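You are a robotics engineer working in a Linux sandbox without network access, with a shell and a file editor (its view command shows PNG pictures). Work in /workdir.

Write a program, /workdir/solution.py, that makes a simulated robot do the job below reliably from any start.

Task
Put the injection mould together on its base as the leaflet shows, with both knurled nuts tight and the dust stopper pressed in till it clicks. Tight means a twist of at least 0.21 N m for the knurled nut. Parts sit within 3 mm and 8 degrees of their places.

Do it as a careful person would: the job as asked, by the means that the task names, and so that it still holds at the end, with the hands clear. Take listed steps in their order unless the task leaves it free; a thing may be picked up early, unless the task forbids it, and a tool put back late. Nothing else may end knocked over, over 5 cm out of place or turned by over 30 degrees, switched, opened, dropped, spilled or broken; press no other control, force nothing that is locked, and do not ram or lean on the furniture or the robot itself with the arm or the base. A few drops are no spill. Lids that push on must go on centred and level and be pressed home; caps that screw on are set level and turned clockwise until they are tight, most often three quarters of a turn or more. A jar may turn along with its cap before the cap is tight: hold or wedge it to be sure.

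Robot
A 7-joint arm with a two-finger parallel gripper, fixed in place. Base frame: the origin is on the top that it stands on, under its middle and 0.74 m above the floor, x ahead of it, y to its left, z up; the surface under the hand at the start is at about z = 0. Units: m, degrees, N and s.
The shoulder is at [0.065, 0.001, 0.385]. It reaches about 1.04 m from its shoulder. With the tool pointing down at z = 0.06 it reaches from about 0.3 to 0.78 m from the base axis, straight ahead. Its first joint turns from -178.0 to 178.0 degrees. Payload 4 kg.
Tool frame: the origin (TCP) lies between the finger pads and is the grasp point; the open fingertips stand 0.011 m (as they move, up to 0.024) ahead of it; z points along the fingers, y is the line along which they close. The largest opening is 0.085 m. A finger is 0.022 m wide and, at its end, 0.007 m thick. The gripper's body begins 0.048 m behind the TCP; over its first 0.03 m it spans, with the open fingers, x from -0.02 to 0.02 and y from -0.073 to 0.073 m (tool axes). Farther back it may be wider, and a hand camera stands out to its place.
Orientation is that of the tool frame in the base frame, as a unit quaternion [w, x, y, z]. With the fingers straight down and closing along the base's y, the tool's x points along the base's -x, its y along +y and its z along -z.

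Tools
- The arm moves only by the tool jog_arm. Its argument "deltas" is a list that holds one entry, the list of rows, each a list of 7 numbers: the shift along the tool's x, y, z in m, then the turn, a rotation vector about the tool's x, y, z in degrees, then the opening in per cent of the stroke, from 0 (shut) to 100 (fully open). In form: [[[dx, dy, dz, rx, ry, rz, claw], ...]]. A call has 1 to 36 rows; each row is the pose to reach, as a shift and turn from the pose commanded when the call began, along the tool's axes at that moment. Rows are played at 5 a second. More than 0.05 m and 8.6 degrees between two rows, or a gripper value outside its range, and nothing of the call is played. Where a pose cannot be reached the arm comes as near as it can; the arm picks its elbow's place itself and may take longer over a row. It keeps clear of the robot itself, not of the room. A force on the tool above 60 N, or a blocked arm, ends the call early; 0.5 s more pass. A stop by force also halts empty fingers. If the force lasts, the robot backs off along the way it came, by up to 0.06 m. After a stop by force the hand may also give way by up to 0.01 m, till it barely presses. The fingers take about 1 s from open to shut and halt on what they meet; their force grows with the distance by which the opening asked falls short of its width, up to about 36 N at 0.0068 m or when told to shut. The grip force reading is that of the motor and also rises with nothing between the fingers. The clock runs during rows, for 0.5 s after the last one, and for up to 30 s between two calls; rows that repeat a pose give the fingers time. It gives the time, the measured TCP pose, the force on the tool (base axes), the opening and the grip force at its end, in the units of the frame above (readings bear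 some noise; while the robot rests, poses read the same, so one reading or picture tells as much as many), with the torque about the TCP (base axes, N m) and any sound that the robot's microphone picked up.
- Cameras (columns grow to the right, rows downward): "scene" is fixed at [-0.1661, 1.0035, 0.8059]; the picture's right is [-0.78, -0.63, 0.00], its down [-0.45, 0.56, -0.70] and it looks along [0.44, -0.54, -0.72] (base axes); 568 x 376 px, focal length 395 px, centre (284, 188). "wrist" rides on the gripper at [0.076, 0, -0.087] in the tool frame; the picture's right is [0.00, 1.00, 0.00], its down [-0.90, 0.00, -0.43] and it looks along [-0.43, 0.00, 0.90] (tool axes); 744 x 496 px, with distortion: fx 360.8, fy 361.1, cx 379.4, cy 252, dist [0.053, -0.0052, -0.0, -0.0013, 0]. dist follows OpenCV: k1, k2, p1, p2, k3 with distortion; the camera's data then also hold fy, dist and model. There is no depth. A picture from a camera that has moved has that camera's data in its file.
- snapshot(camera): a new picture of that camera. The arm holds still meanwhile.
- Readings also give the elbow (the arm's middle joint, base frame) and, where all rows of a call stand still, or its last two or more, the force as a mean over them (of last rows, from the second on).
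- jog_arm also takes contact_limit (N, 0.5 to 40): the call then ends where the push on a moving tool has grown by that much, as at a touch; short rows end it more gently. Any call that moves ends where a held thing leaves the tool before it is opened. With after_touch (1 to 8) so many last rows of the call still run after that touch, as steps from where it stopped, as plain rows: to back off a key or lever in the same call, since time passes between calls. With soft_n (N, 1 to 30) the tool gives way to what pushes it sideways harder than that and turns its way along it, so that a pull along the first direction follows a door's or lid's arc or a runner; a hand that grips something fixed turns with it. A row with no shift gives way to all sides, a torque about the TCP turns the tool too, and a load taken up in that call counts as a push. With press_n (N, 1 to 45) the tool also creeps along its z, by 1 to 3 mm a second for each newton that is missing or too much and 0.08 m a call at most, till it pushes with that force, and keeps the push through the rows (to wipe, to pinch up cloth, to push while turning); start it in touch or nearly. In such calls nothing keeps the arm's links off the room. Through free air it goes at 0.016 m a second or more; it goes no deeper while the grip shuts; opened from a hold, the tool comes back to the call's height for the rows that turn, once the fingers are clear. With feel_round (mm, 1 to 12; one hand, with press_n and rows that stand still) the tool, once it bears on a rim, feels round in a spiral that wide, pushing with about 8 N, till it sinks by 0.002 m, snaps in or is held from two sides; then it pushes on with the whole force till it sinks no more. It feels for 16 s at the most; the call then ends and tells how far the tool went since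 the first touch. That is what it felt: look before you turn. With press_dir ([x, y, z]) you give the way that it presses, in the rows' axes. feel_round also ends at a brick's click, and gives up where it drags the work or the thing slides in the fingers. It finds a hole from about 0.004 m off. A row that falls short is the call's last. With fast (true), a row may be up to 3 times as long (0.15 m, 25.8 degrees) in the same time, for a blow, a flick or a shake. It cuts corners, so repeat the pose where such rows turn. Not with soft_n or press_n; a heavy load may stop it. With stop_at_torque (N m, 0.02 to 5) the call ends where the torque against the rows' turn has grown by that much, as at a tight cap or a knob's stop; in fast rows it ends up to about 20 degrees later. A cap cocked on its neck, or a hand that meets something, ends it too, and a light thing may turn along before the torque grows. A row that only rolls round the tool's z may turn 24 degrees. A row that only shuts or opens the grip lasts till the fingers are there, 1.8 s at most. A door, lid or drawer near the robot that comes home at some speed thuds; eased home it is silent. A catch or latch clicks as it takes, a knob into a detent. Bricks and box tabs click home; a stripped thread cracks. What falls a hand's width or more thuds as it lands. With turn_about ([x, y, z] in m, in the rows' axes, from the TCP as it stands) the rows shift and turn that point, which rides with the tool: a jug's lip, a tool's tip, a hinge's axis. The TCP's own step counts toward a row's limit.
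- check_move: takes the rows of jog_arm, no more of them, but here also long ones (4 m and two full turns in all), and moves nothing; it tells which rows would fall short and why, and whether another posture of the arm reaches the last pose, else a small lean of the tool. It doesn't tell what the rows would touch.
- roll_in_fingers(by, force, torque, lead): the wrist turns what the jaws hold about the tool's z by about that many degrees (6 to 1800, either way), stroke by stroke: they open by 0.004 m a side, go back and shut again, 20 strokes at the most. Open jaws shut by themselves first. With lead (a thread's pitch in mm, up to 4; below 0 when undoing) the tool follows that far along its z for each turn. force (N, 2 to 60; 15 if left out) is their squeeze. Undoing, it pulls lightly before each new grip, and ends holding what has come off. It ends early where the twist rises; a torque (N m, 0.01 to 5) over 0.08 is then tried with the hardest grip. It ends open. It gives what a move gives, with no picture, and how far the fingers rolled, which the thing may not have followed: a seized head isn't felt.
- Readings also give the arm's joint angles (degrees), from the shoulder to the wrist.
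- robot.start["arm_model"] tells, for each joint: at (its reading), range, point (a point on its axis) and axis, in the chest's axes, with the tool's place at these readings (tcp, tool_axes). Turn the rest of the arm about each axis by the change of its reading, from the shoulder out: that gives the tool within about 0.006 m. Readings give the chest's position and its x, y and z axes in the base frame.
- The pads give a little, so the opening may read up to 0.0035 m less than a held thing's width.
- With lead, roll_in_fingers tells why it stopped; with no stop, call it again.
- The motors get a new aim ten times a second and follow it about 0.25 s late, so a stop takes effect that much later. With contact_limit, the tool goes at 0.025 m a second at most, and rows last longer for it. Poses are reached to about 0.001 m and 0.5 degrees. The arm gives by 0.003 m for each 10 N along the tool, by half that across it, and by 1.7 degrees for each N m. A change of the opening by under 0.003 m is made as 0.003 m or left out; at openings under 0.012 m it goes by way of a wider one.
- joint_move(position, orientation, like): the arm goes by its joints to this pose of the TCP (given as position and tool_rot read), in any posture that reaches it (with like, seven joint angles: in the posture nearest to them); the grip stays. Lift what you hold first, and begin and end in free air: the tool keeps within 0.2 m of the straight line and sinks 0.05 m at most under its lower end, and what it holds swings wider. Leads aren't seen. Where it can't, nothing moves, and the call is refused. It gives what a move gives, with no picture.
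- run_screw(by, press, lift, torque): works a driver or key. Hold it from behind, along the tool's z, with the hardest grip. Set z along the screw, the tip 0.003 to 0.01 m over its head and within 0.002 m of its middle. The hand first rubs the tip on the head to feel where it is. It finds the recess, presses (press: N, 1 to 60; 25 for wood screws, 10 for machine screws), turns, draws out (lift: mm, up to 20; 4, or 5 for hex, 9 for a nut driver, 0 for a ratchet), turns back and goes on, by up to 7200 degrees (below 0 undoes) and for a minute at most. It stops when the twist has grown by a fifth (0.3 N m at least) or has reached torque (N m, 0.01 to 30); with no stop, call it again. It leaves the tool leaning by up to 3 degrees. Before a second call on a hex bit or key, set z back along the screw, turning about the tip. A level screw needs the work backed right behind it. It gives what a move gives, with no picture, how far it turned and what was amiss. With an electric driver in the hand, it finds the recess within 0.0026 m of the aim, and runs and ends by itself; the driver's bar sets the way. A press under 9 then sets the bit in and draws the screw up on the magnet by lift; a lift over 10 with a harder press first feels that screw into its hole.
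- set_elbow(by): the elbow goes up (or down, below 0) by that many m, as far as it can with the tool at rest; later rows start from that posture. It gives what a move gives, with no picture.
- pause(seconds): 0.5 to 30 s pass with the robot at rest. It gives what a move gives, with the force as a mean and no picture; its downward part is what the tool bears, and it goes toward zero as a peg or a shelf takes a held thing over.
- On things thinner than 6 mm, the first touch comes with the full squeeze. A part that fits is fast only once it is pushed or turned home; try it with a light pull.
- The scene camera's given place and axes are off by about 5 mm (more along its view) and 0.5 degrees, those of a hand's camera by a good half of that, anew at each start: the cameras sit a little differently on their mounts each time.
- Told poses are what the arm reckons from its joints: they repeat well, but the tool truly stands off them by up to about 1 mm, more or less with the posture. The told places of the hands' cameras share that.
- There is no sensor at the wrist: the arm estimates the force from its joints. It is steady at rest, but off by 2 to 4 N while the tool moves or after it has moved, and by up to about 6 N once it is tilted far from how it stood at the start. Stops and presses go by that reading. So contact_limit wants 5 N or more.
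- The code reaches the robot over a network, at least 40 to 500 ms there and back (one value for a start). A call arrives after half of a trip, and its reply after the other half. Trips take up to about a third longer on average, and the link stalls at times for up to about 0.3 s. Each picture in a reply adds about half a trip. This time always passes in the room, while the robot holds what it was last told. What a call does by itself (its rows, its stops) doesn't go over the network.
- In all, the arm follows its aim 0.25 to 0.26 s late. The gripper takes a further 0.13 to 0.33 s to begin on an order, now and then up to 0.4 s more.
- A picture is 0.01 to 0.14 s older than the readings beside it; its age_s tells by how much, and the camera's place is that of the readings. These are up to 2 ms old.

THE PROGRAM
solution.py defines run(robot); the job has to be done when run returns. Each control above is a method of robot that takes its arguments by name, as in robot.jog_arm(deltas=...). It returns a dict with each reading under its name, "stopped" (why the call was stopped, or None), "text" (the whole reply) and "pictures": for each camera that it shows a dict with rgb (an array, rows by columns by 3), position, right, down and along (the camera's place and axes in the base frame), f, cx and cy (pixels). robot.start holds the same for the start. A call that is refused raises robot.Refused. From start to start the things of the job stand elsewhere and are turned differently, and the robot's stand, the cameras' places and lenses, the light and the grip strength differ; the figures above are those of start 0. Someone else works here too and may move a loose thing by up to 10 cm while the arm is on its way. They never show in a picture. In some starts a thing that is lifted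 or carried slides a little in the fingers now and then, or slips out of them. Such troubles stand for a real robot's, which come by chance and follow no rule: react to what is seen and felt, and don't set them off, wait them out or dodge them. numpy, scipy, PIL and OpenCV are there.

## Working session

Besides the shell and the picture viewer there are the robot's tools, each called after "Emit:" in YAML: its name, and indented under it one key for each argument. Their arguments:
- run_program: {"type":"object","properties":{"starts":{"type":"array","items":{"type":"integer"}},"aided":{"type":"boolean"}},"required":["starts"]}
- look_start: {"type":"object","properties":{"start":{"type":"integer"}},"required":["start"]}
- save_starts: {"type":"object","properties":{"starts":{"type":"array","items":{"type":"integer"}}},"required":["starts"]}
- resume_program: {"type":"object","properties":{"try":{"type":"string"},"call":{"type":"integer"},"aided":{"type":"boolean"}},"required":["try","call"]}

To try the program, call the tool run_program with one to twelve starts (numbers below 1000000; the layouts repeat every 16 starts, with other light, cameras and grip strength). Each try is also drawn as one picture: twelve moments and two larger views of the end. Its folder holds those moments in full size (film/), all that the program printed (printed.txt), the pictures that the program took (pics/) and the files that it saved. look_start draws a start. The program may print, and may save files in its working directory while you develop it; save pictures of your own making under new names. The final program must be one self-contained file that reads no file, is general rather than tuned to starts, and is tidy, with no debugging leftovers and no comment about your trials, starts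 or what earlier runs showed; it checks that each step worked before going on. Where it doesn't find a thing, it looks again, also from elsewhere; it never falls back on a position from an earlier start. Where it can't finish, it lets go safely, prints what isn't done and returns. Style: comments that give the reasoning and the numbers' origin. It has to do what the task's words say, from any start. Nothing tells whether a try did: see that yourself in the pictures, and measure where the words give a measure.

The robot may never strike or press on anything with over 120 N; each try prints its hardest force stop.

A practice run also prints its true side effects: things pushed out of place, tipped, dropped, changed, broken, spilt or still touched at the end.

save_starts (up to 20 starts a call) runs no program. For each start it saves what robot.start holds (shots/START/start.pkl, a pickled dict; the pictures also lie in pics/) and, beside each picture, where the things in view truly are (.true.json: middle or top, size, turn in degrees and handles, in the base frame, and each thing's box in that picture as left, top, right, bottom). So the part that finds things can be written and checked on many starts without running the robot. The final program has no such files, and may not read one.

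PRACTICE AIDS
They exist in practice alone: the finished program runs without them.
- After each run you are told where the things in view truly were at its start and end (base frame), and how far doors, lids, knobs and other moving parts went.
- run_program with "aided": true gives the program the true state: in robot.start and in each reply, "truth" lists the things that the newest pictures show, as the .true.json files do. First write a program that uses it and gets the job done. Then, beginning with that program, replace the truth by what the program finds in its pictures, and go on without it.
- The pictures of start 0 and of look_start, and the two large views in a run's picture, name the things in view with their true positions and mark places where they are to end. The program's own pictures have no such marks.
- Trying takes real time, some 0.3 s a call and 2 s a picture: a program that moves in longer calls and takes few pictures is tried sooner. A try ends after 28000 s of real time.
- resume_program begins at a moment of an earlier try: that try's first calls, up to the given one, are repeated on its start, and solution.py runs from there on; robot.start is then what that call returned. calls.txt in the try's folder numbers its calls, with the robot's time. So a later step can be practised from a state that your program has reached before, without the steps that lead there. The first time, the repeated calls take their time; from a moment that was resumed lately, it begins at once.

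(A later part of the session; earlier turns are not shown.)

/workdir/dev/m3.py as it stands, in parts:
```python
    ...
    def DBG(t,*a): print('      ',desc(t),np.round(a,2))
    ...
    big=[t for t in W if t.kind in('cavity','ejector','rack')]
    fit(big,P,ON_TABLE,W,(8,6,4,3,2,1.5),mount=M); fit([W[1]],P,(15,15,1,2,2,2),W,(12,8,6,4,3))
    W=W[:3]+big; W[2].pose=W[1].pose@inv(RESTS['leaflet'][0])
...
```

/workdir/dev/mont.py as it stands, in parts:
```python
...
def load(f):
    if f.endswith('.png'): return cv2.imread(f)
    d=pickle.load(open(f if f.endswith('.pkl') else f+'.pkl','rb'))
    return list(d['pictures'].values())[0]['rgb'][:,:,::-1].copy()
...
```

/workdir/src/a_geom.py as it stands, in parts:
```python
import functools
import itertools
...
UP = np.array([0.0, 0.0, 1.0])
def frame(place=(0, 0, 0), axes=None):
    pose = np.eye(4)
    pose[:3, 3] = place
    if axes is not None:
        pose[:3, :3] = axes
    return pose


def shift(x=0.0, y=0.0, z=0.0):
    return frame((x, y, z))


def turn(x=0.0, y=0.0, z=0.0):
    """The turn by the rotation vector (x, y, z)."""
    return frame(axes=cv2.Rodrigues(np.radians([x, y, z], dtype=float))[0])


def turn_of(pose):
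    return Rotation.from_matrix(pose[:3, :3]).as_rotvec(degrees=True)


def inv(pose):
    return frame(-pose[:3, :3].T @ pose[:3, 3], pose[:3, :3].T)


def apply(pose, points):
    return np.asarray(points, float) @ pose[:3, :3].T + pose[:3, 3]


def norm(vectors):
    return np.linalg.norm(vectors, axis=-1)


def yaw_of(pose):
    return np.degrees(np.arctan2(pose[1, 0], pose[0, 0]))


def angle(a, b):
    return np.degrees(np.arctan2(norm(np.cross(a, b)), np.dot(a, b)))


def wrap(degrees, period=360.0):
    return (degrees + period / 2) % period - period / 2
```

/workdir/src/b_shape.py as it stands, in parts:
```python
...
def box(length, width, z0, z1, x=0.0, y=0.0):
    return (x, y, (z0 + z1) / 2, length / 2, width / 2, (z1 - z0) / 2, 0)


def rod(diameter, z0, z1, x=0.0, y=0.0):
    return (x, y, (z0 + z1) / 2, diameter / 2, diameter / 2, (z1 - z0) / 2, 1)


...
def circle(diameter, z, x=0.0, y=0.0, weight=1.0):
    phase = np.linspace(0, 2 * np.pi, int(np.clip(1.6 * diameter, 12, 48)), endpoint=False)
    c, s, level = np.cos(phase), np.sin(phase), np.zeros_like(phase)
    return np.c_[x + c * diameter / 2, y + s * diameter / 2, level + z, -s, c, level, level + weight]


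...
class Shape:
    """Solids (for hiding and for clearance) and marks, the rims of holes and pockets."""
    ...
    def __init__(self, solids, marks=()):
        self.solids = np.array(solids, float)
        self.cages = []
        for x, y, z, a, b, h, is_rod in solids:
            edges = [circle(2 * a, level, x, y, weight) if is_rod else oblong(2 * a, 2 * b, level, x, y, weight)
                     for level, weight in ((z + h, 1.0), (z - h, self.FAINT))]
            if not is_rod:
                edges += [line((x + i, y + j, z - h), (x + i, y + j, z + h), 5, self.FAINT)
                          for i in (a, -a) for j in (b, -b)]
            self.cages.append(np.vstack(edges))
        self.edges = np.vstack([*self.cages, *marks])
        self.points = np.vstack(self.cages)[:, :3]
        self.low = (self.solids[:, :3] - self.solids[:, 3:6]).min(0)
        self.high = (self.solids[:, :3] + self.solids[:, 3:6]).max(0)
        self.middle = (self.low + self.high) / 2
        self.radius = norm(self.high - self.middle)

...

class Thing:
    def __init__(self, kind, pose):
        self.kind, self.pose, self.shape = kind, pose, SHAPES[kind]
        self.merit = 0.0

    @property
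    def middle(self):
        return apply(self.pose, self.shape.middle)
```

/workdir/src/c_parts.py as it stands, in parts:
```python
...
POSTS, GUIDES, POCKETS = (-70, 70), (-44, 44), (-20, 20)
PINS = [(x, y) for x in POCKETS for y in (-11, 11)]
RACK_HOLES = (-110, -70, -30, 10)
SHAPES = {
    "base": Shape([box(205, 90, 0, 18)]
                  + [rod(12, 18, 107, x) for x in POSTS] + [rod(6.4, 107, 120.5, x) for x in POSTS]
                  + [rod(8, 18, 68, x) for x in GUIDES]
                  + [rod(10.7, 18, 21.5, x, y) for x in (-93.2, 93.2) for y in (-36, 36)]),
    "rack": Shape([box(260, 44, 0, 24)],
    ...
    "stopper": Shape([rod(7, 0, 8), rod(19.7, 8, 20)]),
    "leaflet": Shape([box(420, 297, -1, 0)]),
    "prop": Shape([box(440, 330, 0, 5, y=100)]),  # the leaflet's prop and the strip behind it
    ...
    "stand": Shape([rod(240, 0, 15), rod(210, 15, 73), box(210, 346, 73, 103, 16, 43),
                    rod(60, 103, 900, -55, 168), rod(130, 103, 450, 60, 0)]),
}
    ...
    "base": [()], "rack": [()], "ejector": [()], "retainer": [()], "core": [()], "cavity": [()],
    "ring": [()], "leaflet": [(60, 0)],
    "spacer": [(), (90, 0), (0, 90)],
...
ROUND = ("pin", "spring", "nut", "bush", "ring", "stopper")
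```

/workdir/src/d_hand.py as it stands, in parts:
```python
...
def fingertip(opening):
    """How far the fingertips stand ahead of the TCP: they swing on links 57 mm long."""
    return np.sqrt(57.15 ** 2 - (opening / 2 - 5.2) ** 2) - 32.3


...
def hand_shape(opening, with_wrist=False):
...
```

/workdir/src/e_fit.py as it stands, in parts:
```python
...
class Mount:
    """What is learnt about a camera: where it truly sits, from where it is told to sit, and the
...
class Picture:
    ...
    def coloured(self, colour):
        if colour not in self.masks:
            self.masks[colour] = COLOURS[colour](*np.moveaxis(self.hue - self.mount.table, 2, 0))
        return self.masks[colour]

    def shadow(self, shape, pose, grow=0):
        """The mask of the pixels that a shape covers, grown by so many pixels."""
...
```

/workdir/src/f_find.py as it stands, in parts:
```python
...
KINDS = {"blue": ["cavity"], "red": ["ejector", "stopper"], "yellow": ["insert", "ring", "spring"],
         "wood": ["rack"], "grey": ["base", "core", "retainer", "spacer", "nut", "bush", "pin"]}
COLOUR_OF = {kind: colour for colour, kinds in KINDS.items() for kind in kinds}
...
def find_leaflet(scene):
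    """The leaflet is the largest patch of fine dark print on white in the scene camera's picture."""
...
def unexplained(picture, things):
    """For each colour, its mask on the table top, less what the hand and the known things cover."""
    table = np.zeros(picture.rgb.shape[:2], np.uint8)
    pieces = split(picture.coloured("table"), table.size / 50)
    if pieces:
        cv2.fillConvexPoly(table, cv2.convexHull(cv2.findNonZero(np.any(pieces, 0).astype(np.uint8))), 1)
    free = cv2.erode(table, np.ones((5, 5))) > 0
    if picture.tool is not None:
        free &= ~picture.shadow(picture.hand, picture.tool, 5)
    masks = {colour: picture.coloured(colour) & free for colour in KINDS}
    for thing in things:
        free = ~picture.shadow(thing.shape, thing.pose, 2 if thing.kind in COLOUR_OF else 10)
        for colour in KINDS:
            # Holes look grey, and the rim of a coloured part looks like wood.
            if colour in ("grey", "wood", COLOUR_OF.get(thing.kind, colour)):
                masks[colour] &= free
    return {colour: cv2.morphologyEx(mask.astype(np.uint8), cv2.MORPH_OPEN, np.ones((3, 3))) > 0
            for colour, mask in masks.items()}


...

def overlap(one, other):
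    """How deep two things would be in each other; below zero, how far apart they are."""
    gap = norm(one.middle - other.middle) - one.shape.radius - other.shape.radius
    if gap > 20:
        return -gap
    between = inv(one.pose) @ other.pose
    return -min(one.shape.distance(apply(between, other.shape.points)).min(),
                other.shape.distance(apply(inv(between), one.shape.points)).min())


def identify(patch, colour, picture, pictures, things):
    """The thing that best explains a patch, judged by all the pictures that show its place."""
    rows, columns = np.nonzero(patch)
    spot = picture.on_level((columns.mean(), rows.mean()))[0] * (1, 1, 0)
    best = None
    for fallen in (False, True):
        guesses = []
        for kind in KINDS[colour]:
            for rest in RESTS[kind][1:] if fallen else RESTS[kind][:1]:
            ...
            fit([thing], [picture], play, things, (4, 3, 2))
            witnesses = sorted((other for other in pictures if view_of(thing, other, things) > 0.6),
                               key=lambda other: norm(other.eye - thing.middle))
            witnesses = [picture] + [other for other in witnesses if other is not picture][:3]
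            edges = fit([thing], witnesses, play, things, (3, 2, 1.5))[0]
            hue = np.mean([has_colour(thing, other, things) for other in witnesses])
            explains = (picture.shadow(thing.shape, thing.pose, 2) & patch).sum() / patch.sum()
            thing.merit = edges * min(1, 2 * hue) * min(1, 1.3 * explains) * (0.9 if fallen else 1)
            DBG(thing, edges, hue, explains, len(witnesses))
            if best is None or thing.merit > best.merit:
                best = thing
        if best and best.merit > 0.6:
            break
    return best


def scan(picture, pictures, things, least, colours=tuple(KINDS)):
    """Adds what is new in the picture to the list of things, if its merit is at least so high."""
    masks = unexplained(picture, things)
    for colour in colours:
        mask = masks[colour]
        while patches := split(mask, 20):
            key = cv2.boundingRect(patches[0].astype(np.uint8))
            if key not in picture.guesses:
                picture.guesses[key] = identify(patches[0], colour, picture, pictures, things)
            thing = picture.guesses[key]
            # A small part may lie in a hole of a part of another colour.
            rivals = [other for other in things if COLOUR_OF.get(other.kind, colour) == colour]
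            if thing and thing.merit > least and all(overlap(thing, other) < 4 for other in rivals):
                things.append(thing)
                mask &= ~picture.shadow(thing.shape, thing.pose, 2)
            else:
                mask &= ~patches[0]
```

```bash
cd /workdir; python - <<'E'
s=open('src/c_parts.py').read()
s=s.replace('Shape([box(420, 297, -1, 0)])','Shape([box(420, 297, -12, 0)])').replace('"leaflet": [(60, 0)]','"leaflet": [(59, 0)]')
s=s.replace('rod(130, 103, 450, 60, 0)','rod(110, 103, 450, 60, 0)')
open('src/c_parts.py','w').write(s)
s=open('src/b_shape.py').read()
s=s.replace('''        self.points = np.vstack(self.cages)[:, :3]
''','''        hoops = [circle(2 * a, level, x, y) for x, y, z, a, _, h, is_rod in solids if is_rod and a > 28
                 for level in np.arange(z - h + 20, z + h, 20)]
        self.points = np.vstack([*self.cages, *hoops])[:, :3]
''')
s=s.replace('''class Thing:
    def __init__(self, kind, pose):
        self.kind, self.pose, self.shape = kind, pose, SHAPES[kind]
''','''class Thing:
    def __init__(self, kind, pose, shape=None):
        self.kind, self.pose, self.shape = kind, pose, shape or SHAPES[kind]
''')
s+='''
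    @property
    def lean(self):
        return angle(self.pose[:3, 2], UP)

    @property
    def lowest(self):
        return apply(self.pose, self.shape.points)[:, 2].min()


def gap(one, others, most=20.0):
    """The least distance from a thing to the others, up to most; below zero where they overlap."""
    for other in others:
        if norm(one.middle - other.middle) < one.shape.radius + other.shape.radius + most:
            for body, probe in ((one, other), (other, one)):
                points = apply(inv(body.pose) @ probe.pose, probe.shape.points)
                points = points[((points > body.shape.low - most) & (points < body.shape.high + most)).all(1)]
                if len(points):
                    most = min(most, body.shape.distance(points).min())
                if most < -5:
                    return most
    return most
'''
s=s.replace("points = points[((points > body.shape.low - most) & (points < body.shape.high + most)).all(1)]","rim = max(most, 0)\n                points = points[((points > body.shape.low - rim) & (points < body.shape.high + rim)).all(1)]")
open('src/b_shape.py','w').write(s)
s=open('src/f_find.py').read()
a=s.index('def overlap'); b=s.index('def identify')
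s=s[:a]+s[b:]
s=s.replace("all(overlap(thing, other) < 4 for other in rivals)","gap(thing, rivals) > -4")
s=s.replace('''    """For each colour, its mask on the table top, less what the hand and the known things cover."""''','''    """The mask of the open table top, and for each colour what no known thing accounts for."""''')
s=s.replace('''    free = cv2.erode(table, np.ones((5, 5))) > 0
    if picture.tool is not None:
        free &= ~picture.shadow(picture.hand, picture.tool, 5)
    masks = {colour: picture.coloured(colour) & free for colour in KINDS}
    for thing in things:
        free = ~picture.shadow(thing.shape, thing.pose, 2 if thing.kind in COLOUR_OF else 10)
        for colour in KINDS:
            # Holes look grey, and the rim of a coloured part looks like wood.
            if colour in ("grey", "wood", COLOUR_OF.get(thing.kind, colour)):
                masks[colour] &= free
    return {colour: cv2.morphologyEx(mask.astype(np.uint8), cv2.MORPH_OPEN, np.ones((3, 3))) > 0
            for colour, mask in masks.items()}
''','''    table = table > 0
    hand = picture.shadow(picture.hand, picture.tool, 5)
    masks = {colour: picture.coloured(colour) & ~hand for colour in KINDS}
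    for thing in things:
        if thing.kind not in COLOUR_OF:
            table &= ~picture.shadow(thing.shape, thing.pose, 5)
            continue
        free = ~picture.shadow(thing.shape, thing.pose, 2)
        # Holes look grey, and the rim of a coloured part looks like wood.
        for colour in ("grey", "wood", COLOUR_OF[thing.kind]):
            masks[colour] &= free
    return table | hand, {colour: cv2.morphologyEx((mask & table).astype(np.uint8), cv2.MORPH_OPEN, np.ones((3, 3))) > 0
                          for colour, mask in masks.items()}
''')
s=s.replace("    masks = unexplained(picture, things)\n","    table, masks = unexplained(picture, things)\n")
s=s.replace('''            key = cv2.boundingRect(patches[0].astype(np.uint8))
            if key not in picture.guesses:
                picture.guesses[key] = identify(patches[0], colour, picture, pictures, things)
            thing = picture.guesses[key]
''','''            patch = patches[0]
            key = cv2.boundingRect(patch.astype(np.uint8))
            around = (cv2.dilate(patch.astype(np.uint8), np.ones((7, 7))) > 0) & ~patch
            # A sliver of the floor, the wall or the leaflet has the table on one side only.
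            if key not in picture.guesses and table[around].mean() > 0.72:
                picture.guesses[key] = identify(patch, colour, picture, pictures, things)
            thing = picture.guesses.get(key)
''').replace("mask &= ~patches[0]","mask &= ~patch")
s=s.replace("            DBG(thing, edges, hue, explains, len(witnesses))\n","            DBG(thing, edges, hue, explains, len(witnesses))  # DEV\n")
open('src/f_find.py','w').write(s)
E
cat > src/g_arm.py <<'E'


# ---------------------------------------------------------------------------------------------
# The arm. Its sizes are those of robot.start["arm_model"].
# ---------------------------------------------------------------------------------------------
SHOULDER = np.array([60.0, 0.0, 385.0])
HAND_LENGTH = 309.5     # from the wrist joint to the TCP
STROKE = 85.0
DOWN = turn(x=180)      # fingers down, camera toward +x
ROW_MM, ROW_DEGREES = 44.0, 7.5  # a little under what jog_arm takes


def stance(pose):
    """A tool pose in terms that suit the arm: the wrist's distance and bearing from the shoulder,
    the TCP's height, the swing from straight down (two numbers), and the twist about the tool,
    which is zero with the camera away from the robot and is about the last joint's angle."""
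    x, y, _ = pose[:3, 3] - HAND_LENGTH * pose[:3, 2] - SHOULDER
    bearing = np.degrees(np.arctan2(y, x))
    local = turn(z=-bearing) @ pose
    axis = np.cross(-UP, local[:3, 2])
    swing = axis / (norm(axis) + 1e-12) * angle(-UP, local[:3, 2])
    return np.array([np.hypot(x, y), bearing, pose[2, 3], *swing[:2], yaw_of(turn(*-swing) @ local)])


def pose_of(stance):
    distance, bearing, height, swing_x, swing_y, twist = stance
    pose = turn(z=bearing) @ turn(swing_x, swing_y) @ turn(z=twist) @ DOWN
    pose[:3, 3] = SHOULDER + apply(turn(z=bearing), (distance, 0, 0)) + HAND_LENGTH * pose[:3, 2]
    pose[2, 3] = height
    return pose


def reachable(pose):
    """The elbow's range lets the wrist be 243 to 735 mm from the shoulder; the last joint turns
    175 degrees either way. Both are kept with a margin."""
    distance, bearing, height, _, _, twist = stance(pose)
    stretch = np.hypot(distance, height - HAND_LENGTH * pose[2, 2] - SHOULDER[2])
    return distance > 255 and stretch < 724 and abs(twist) < 160 and abs(bearing) < 150


def straight(start, end, step=ROW_MM):
    """Poses along the straight way from start (left out) to end."""
    spin = turn_of(inv(start) @ end)
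    way = end[:3, 3] - start[:3, 3]
    count = int(max(norm(way) / step, norm(spin) / ROW_DEGREES)) + 1
    return [shift(*way * k / count) @ start @ turn(*spin * k / count) for k in range(1, count + 1)]


def sweep(start, end):
    """Poses from one stance (left out) to another: the way that the joints would take."""
    count = 1
    while True:
        poses = [pose_of(start + (end - start) * k / count) for k in range(count + 1)]
        steps = [inv(a) @ b for a, b in zip(poses, poses[1:])]
        excess = max(max(norm(s[:3, 3]) / ROW_MM, norm(turn_of(s)) / ROW_DEGREES) for s in steps)
        if excess <= 1:
            return poses[1:]
        count = int(count * excess) + 1


class Arm:
    def __init__(self, robot):
        self.robot, self.mount, self.opening = robot, Mount(), STROKE
        self.read(robot.start)

    def read(self, reply):
        """Each move starts from the pose as measured, which takes out the arm's lag and sag."""
        w, x, y, z = reply["tool_rot"]
        self.pose = frame(1000 * np.array(reply["position"]), Rotation.from_quat([x, y, z, w]).as_matrix())
        self.reply, self.width = reply, 1000 * reply["width"]
        log_reply(self)  # DEV
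        return reply

    @property
    def stance(self):
        """As stance(), but with the twist counted the way round that the wrist is really wound."""
        now = stance(self.pose)
        *_, roll, bend, last = self.reply["joint angles"]
        wound = last + roll * np.cos(np.radians(bend))
        now[5] = wound + wrap(now[5] - wound)
        return now

    def rows(self, poses):
        steps = [inv(self.pose) @ pose for pose in poses]
        return [[[*map(float, step[:3, 3] / 1000), *map(float, turn_of(step)), 100 * self.opening / STROKE]
                 for step in steps]]

    def play(self, poses, **options):
        """Goes through the poses; false if it was stopped or fell short."""
        for first in range(0, len(poses), 22):  # 22 rows turn by less than half a turn
            part = poses[first:first + 22]
            self.read(self.robot.jog_arm(deltas=self.rows(part + part[-1:]), **options))
            miss = inv(self.pose) @ part[-1]
            if self.reply["stopped"] or norm(miss[:3, 3]) > 5.5 or norm(turn_of(miss)) > 1.0 + 2 * (first + 22 >= len(poses)):
                return False
        return True

    def go(self, pose, step=ROW_MM, **options):
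        return self.play(straight(self.pose, pose, step), **options)

    def set_fingers(self, opening):
        self.opening = float(np.clip(opening, 0, STROKE))
        self.read(self.robot.jog_arm(deltas=self.rows([self.pose] * 3)))

    def raise_elbow(self):
        """The arm lets its elbow sink sideways over time, which eats up the wrist's range."""
        wrist = self.pose[:3, 3] - HAND_LENGTH * self.pose[:3, 2] - SHOULDER
        elbow = 1000 * np.array(self.reply["elbow"]) - SHOULDER
        if angle(np.cross(wrist, elbow), np.cross(wrist, UP)) > 20:
            self.read(self.robot.set_elbow(by=0.3))

    def look(self):
        data = self.robot.snapshot(camera="wrist")["pictures"]["wrist"]
        keep_picture(self, data)  # DEV
        return Picture(data, self.mount, self.pose, self.width)
E
cat > src/h_plan.py <<'E'


# ---------------------------------------------------------------------------------------------
# Planning grips.
# ---------------------------------------------------------------------------------------------
# For each kind: the height of the pinch on the part; how far the fingertips reach past it; and
# the widths across the part's y and, where it can be taken that way too, its x. The tips stay
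# 2 mm or more above the table or a shoulder, and the palm above the posts and pins.
PINCHES = {
    "spacer": (46, 6, (56, 26)), "ejector": (6, 3.5, (56,)), "pin": (67, 5, (6,)),
    "retainer": (5, 2.3, (56,)), "spring": (24, 6, (16,)), "core": (10, 7, (56,)),
    "insert": (16, 3, (35, 20.6)), "cavity": (9, 6, (56,)), "nut": (8, 5, (29.4,)),
    "bush": (26, 5, (26,)), "ring": (6, 3.5, (52,)), "stopper": (14, 3.5, (19.7,)),
}
EITHER_WAY_UP = ("spacer", "spring", "nut")
STEEPEST = 52   # at a larger lean of the tool the wrist comes down on the table
HOVER = 70      # the camera's axis crosses the tool's about so far ahead of the TCP


@dataclasses.dataclass
class Plan:
    tool: np.ndarray    # the tool's pose in the part's frame
    width: float
    pick: np.ndarray = None   # the part's pose where it is taken and where it is put, each
    put: np.ndarray = None    # turned within the part's symmetry to suit the grip
    pick_opening: float = 0.0
    put_opening: float = 0.0


def hand_at(pose, opening):
    return Thing("hand", pose, hand_shape(round(opening), True))


def alike(kind, pose):
    """The poses in which the part would look and fit the same."""
    step = 180
    if kind in ROUND:
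        across = np.cross(UP, pose[:3, 2])
        if norm(across) < 0.15:
            step = 15
        else:  # its y is laid level, for the fingers to close along
            across /= norm(across)
            pose = frame(pose[:3, 3], np.c_[np.cross(across, pose[:3, 2]), across, pose[:3, 2]])
    poses = [pose @ turn(z=yaw) for yaw in range(0, 360, step)]
    if kind in EITHER_WAY_UP and pose[2, 2] < 0.5:
        poses += [other @ shift(z=SHAPES[kind].high[2]) @ turn(y=180) for other in poses]
    return poses


def grips(kind, lean):
    """The ways to hold a part that leans so far, as (cost, tool pose in its frame, width)."""
    height, depth, widths = PINCHES[kind]
    found = []
    for (side, width), tilt, shallower, aside in itertools.product(
            enumerate(widths), np.arange(-135, 136, 7.5), (0, 2), (0, 2.5, -2.5, 6.5, -6.5)):
        if abs(abs(tilt) - lean) <= STEEPEST:
            tool = (shift(z=height) @ turn(z=90 * side) @ turn(y=tilt) @ DOWN
                    @ shift(aside, 0, depth - shallower - fingertip(width)))
            found.append((abs(tilt) / 8 + side + shallower + abs(aside) / 3, tool, width))
    return sorted(found, key=lambda grip: grip[0])


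def best_stand(kind, poses, tool, width, things, steepest, short=0.0):
    """Of the part's poses, that in which the hand best gets in and out, with the opening for it.

    short: so far above its place the part may be let go, if the hand cannot follow further.
    """
    choices = []
    for pose in poses:
        hand = shift(z=short) @ pose @ tool
        if (abs(hand[2, 1]) < 0.15 and angle(hand[:3, 2], -UP) < steepest + 0.5
                and reachable(hand) and reachable(hand @ shift(z=-HOVER)) and reachable(shift(z=120) @ hand)):
            choices.append((max(abs(stance(hand)[5]) - 60, 0) / 25 + abs(stance(hand)[5]) / 200, pose, hand))
    best = None
    for cost, pose, hand in sorted(choices, key=lambda choice: choice[0]):
        if hand_at(hand, width).lowest < 1.2 + short:
            continue
        for spare in (12, 6):
            if best and best[0] <= cost + (12 - spare) / 4:
                break
            room = 8.0
            for back in (0, 8, 16, 30, 50, HOVER):
                room = gap(hand_at(hand @ shift(z=-back), width + spare), things, room)
                if room > 1.5 and back:
                    room = gap(hand_at(shift(z=back) @ hand, width), things, room)
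                if room <= 1.5:
                    break
            total = cost + (12 - spare) / 4 + (8 - room)
            if room > 1.5 and not (best and best[0] <= total):
                best = (total, pose, width + spare)
    return best


def plan_move(part, goals, things, steepest=STEEPEST):
    """The best grip that takes the part from where it is to one of the goals, or None."""
    others = [thing for thing in things if thing is not part]
    picks, puts = alike(part.kind, part.pose), [pose for goal in goals for pose in alike(part.kind, goal)]
    model, best = Thing(part.kind, np.eye(4)), None
    for cost, tool, width in grips(part.kind, min(angle(pose[:3, 2], UP) for pose in picks)):
        if best and cost > min(best[0], best[2] + 3):
            break
        if gap(hand_at(tool, width + 1.5), [model], 1.0) < 0.1:
            continue
        pick = best_stand(part.kind, picks, tool, width, others, STEEPEST)
        put = pick and best_stand(part.kind, puts, tool, width, others, steepest, 2.5)
        if put and not (best and best[0] <= cost + pick[0] + put[0]):
            best = (cost + pick[0] + put[0], Plan(tool, width, pick[1], put[1], pick[2], put[2]), best[2] if best else cost)
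    return best and best[1]
E
sed -i 's/^import functools/import dataclasses\nimport functools/' src/a_geom.py
cat > dev/m6.py <<'E'
exec(open('/workdir/dev/eng.py').read())
STEPS=[("spacer",x,0,18) for x in POSTS]+[("ejector",0,0,18)]+[("pin",x,y,25) for x,y in PINS]+[("retainer",0,0,30)]+[("spring",x,0,40) for x in GUIDES]+[("core",0,0,70)]+[("insert",x,0,81) for x in POCKETS]+[("cavity",0,0,90)]+[("nut",x,0,108) for x in POSTS]+[("bush",0,0,90),("ring",0,0,108),("stopper",0,0,116)]
for s in sys.argv[1:]:
    L,E=pickle.load(open(f'dev/w{s}.pkl','rb')); W=[Thing(*l) for l in L]
    base=[t for t in W if t.kind=='base'][0]; rack=[t for t in W if t.kind=='rack'][0]
    W+=[Thing('pin',rack.pose@shift(x,0,10)) for x in RACK_HOLES]; done=[]
    print('start',s)
    for k,x,y,z in STEPS:
        part=[t for t in W if t.kind==k and t not in done][0]; t0=time.time(); goal=base.pose@shift(x,y,z)
        p=plan_move(part,[goal],W,0 if k=='nut' else STEEPEST)
        if p:
            a,b=p.pick@p.tool,p.put@p.tool
            print(f"  {k:9s} {time.time()-t0:4.1f}s r {norm(part.middle[:2]):4.0f} w {p.width:4.0f} open {p.pick_opening:3.0f} {p.put_opening:3.0f} tilt {angle(a[:3,2],-UP):3.0f} {angle(b[:3,2],-UP):3.0f} twist {stance(a)[5]:4.0f} {stance(b)[5]:4.0f} yaw in mould {yaw_of(inv(base.pose)@b):4.0f}",inv(p.tool)[:3,3].round(1))
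        else: print(f"  {k:9s} {time.time()-t0:4.1f}s r {norm(part.middle[:2]):4.0f} NONE")
        part.pose=goal; done.append(part)
E
python - <<'E'
s=open('/workdir/dev/m3.py').read()
s=s.replace("fit([W[1]],P,(15,15,1,2,2,2),W,(12,8,6,4,3))","S=Picture(d['pictures']['scene']); fit(big,[S],[.01]*6,W,(6,5,4,3,2,1.5),mount=S.mount); W[1]=find_leaflet(S); [p.guesses.clear() for p in P]")
open('/workdir/dev/m3.py','w').write(s)
E
export OMP_NUM_THREADS=1; (python dev/m3.py 008_start{0,1,7,8} > /tmp/o1 2>&1 &  python dev/m3.py 008_start{13,15} 005_start{6,9} > /tmp/o2 2>&1; wait); cat /tmp/o1 /tmp/o2 | grep -v '^  '; python dev/m6.py 0 7
```

```text
008_start0 [ 1.7  -1.57 -4.13] [-0.04  0.07  0.15] t 7.0 {'spring': (1, 2)}
008_start1 [-2.62  2.99 -2.32] [-0.05  0.11  0.25] t 6.8 {}
008_start7 [-0.9  -0.07  0.66] [0.16 0.27 0.25] t 6.6 {}
008_start8 [-1.53  1.68  2.12] [ 0.08 -0.09 -0.32] t 13.6 {}
008_start13 [ 2.21  2.48 -5.33] [-0.42  0.08  0.48] t 8.3 {}
008_start15 [ 0.57  2.06 -5.69] [ 0.09  0.13 -0.02] t 9.3 {}
005_start6 [2.18 2.58 1.87] [ 0.21 -0.21 -0.23] t 11.6 {}
005_start9 [ 0.81  1.67 -1.45] [0.07 0.03 0.06] t 10.7 {}
start 0
  spacer     0.6s r  856 NONE
  spacer     0.6s r  903 NONE
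  ejector    0.0s r  693 w   56 open  68  68 tilt   0   0 twist  -23   22 yaw in mould    0 [ 0.  -0.  22.6]
  pin        0.1s r  546 w    6 open  18  18 tilt   0   0 twist   -5   -5 yaw in mould  -30 [ 0.  -0.  86.8]
  pin        0.1s r  511 w    6 open  18  18 tilt   0   0 twist   -2  -68 yaw in mould  -90 [ 0.  -0.  86.8]
  pin        0.0s r  478 w    6 open  18  18 tilt   0   0 twist    0   -7 yaw in mould  -30 [ 0.  -0.  86.8]
  pin        0.1s r  446 w    6 open  18  18 tilt   0   0 twist    3  -70 yaw in mould  -90 [ 0.  -0.  86.8]
  retainer   1.5s r  411 NONE
  spring     2.6s r  415 w   16 open  28  28 tilt   0   0 twist    4   24 yaw in mould    0 [-2.5 -0.  42.8]Traceback (most recent call last):
  File "/workdir/dev/m6.py", line 9, in <module>
    part=[t for t in W if t.kind==k and t not in done][0]; t0=time.time(); goal=base.pose@shift(x,y,z)
         ~~~~~~~~~~~~~~~~~~~~~~~~~~~~~~~~~~~~~~~~~~~~~^^^
IndexError: list index out of range
```

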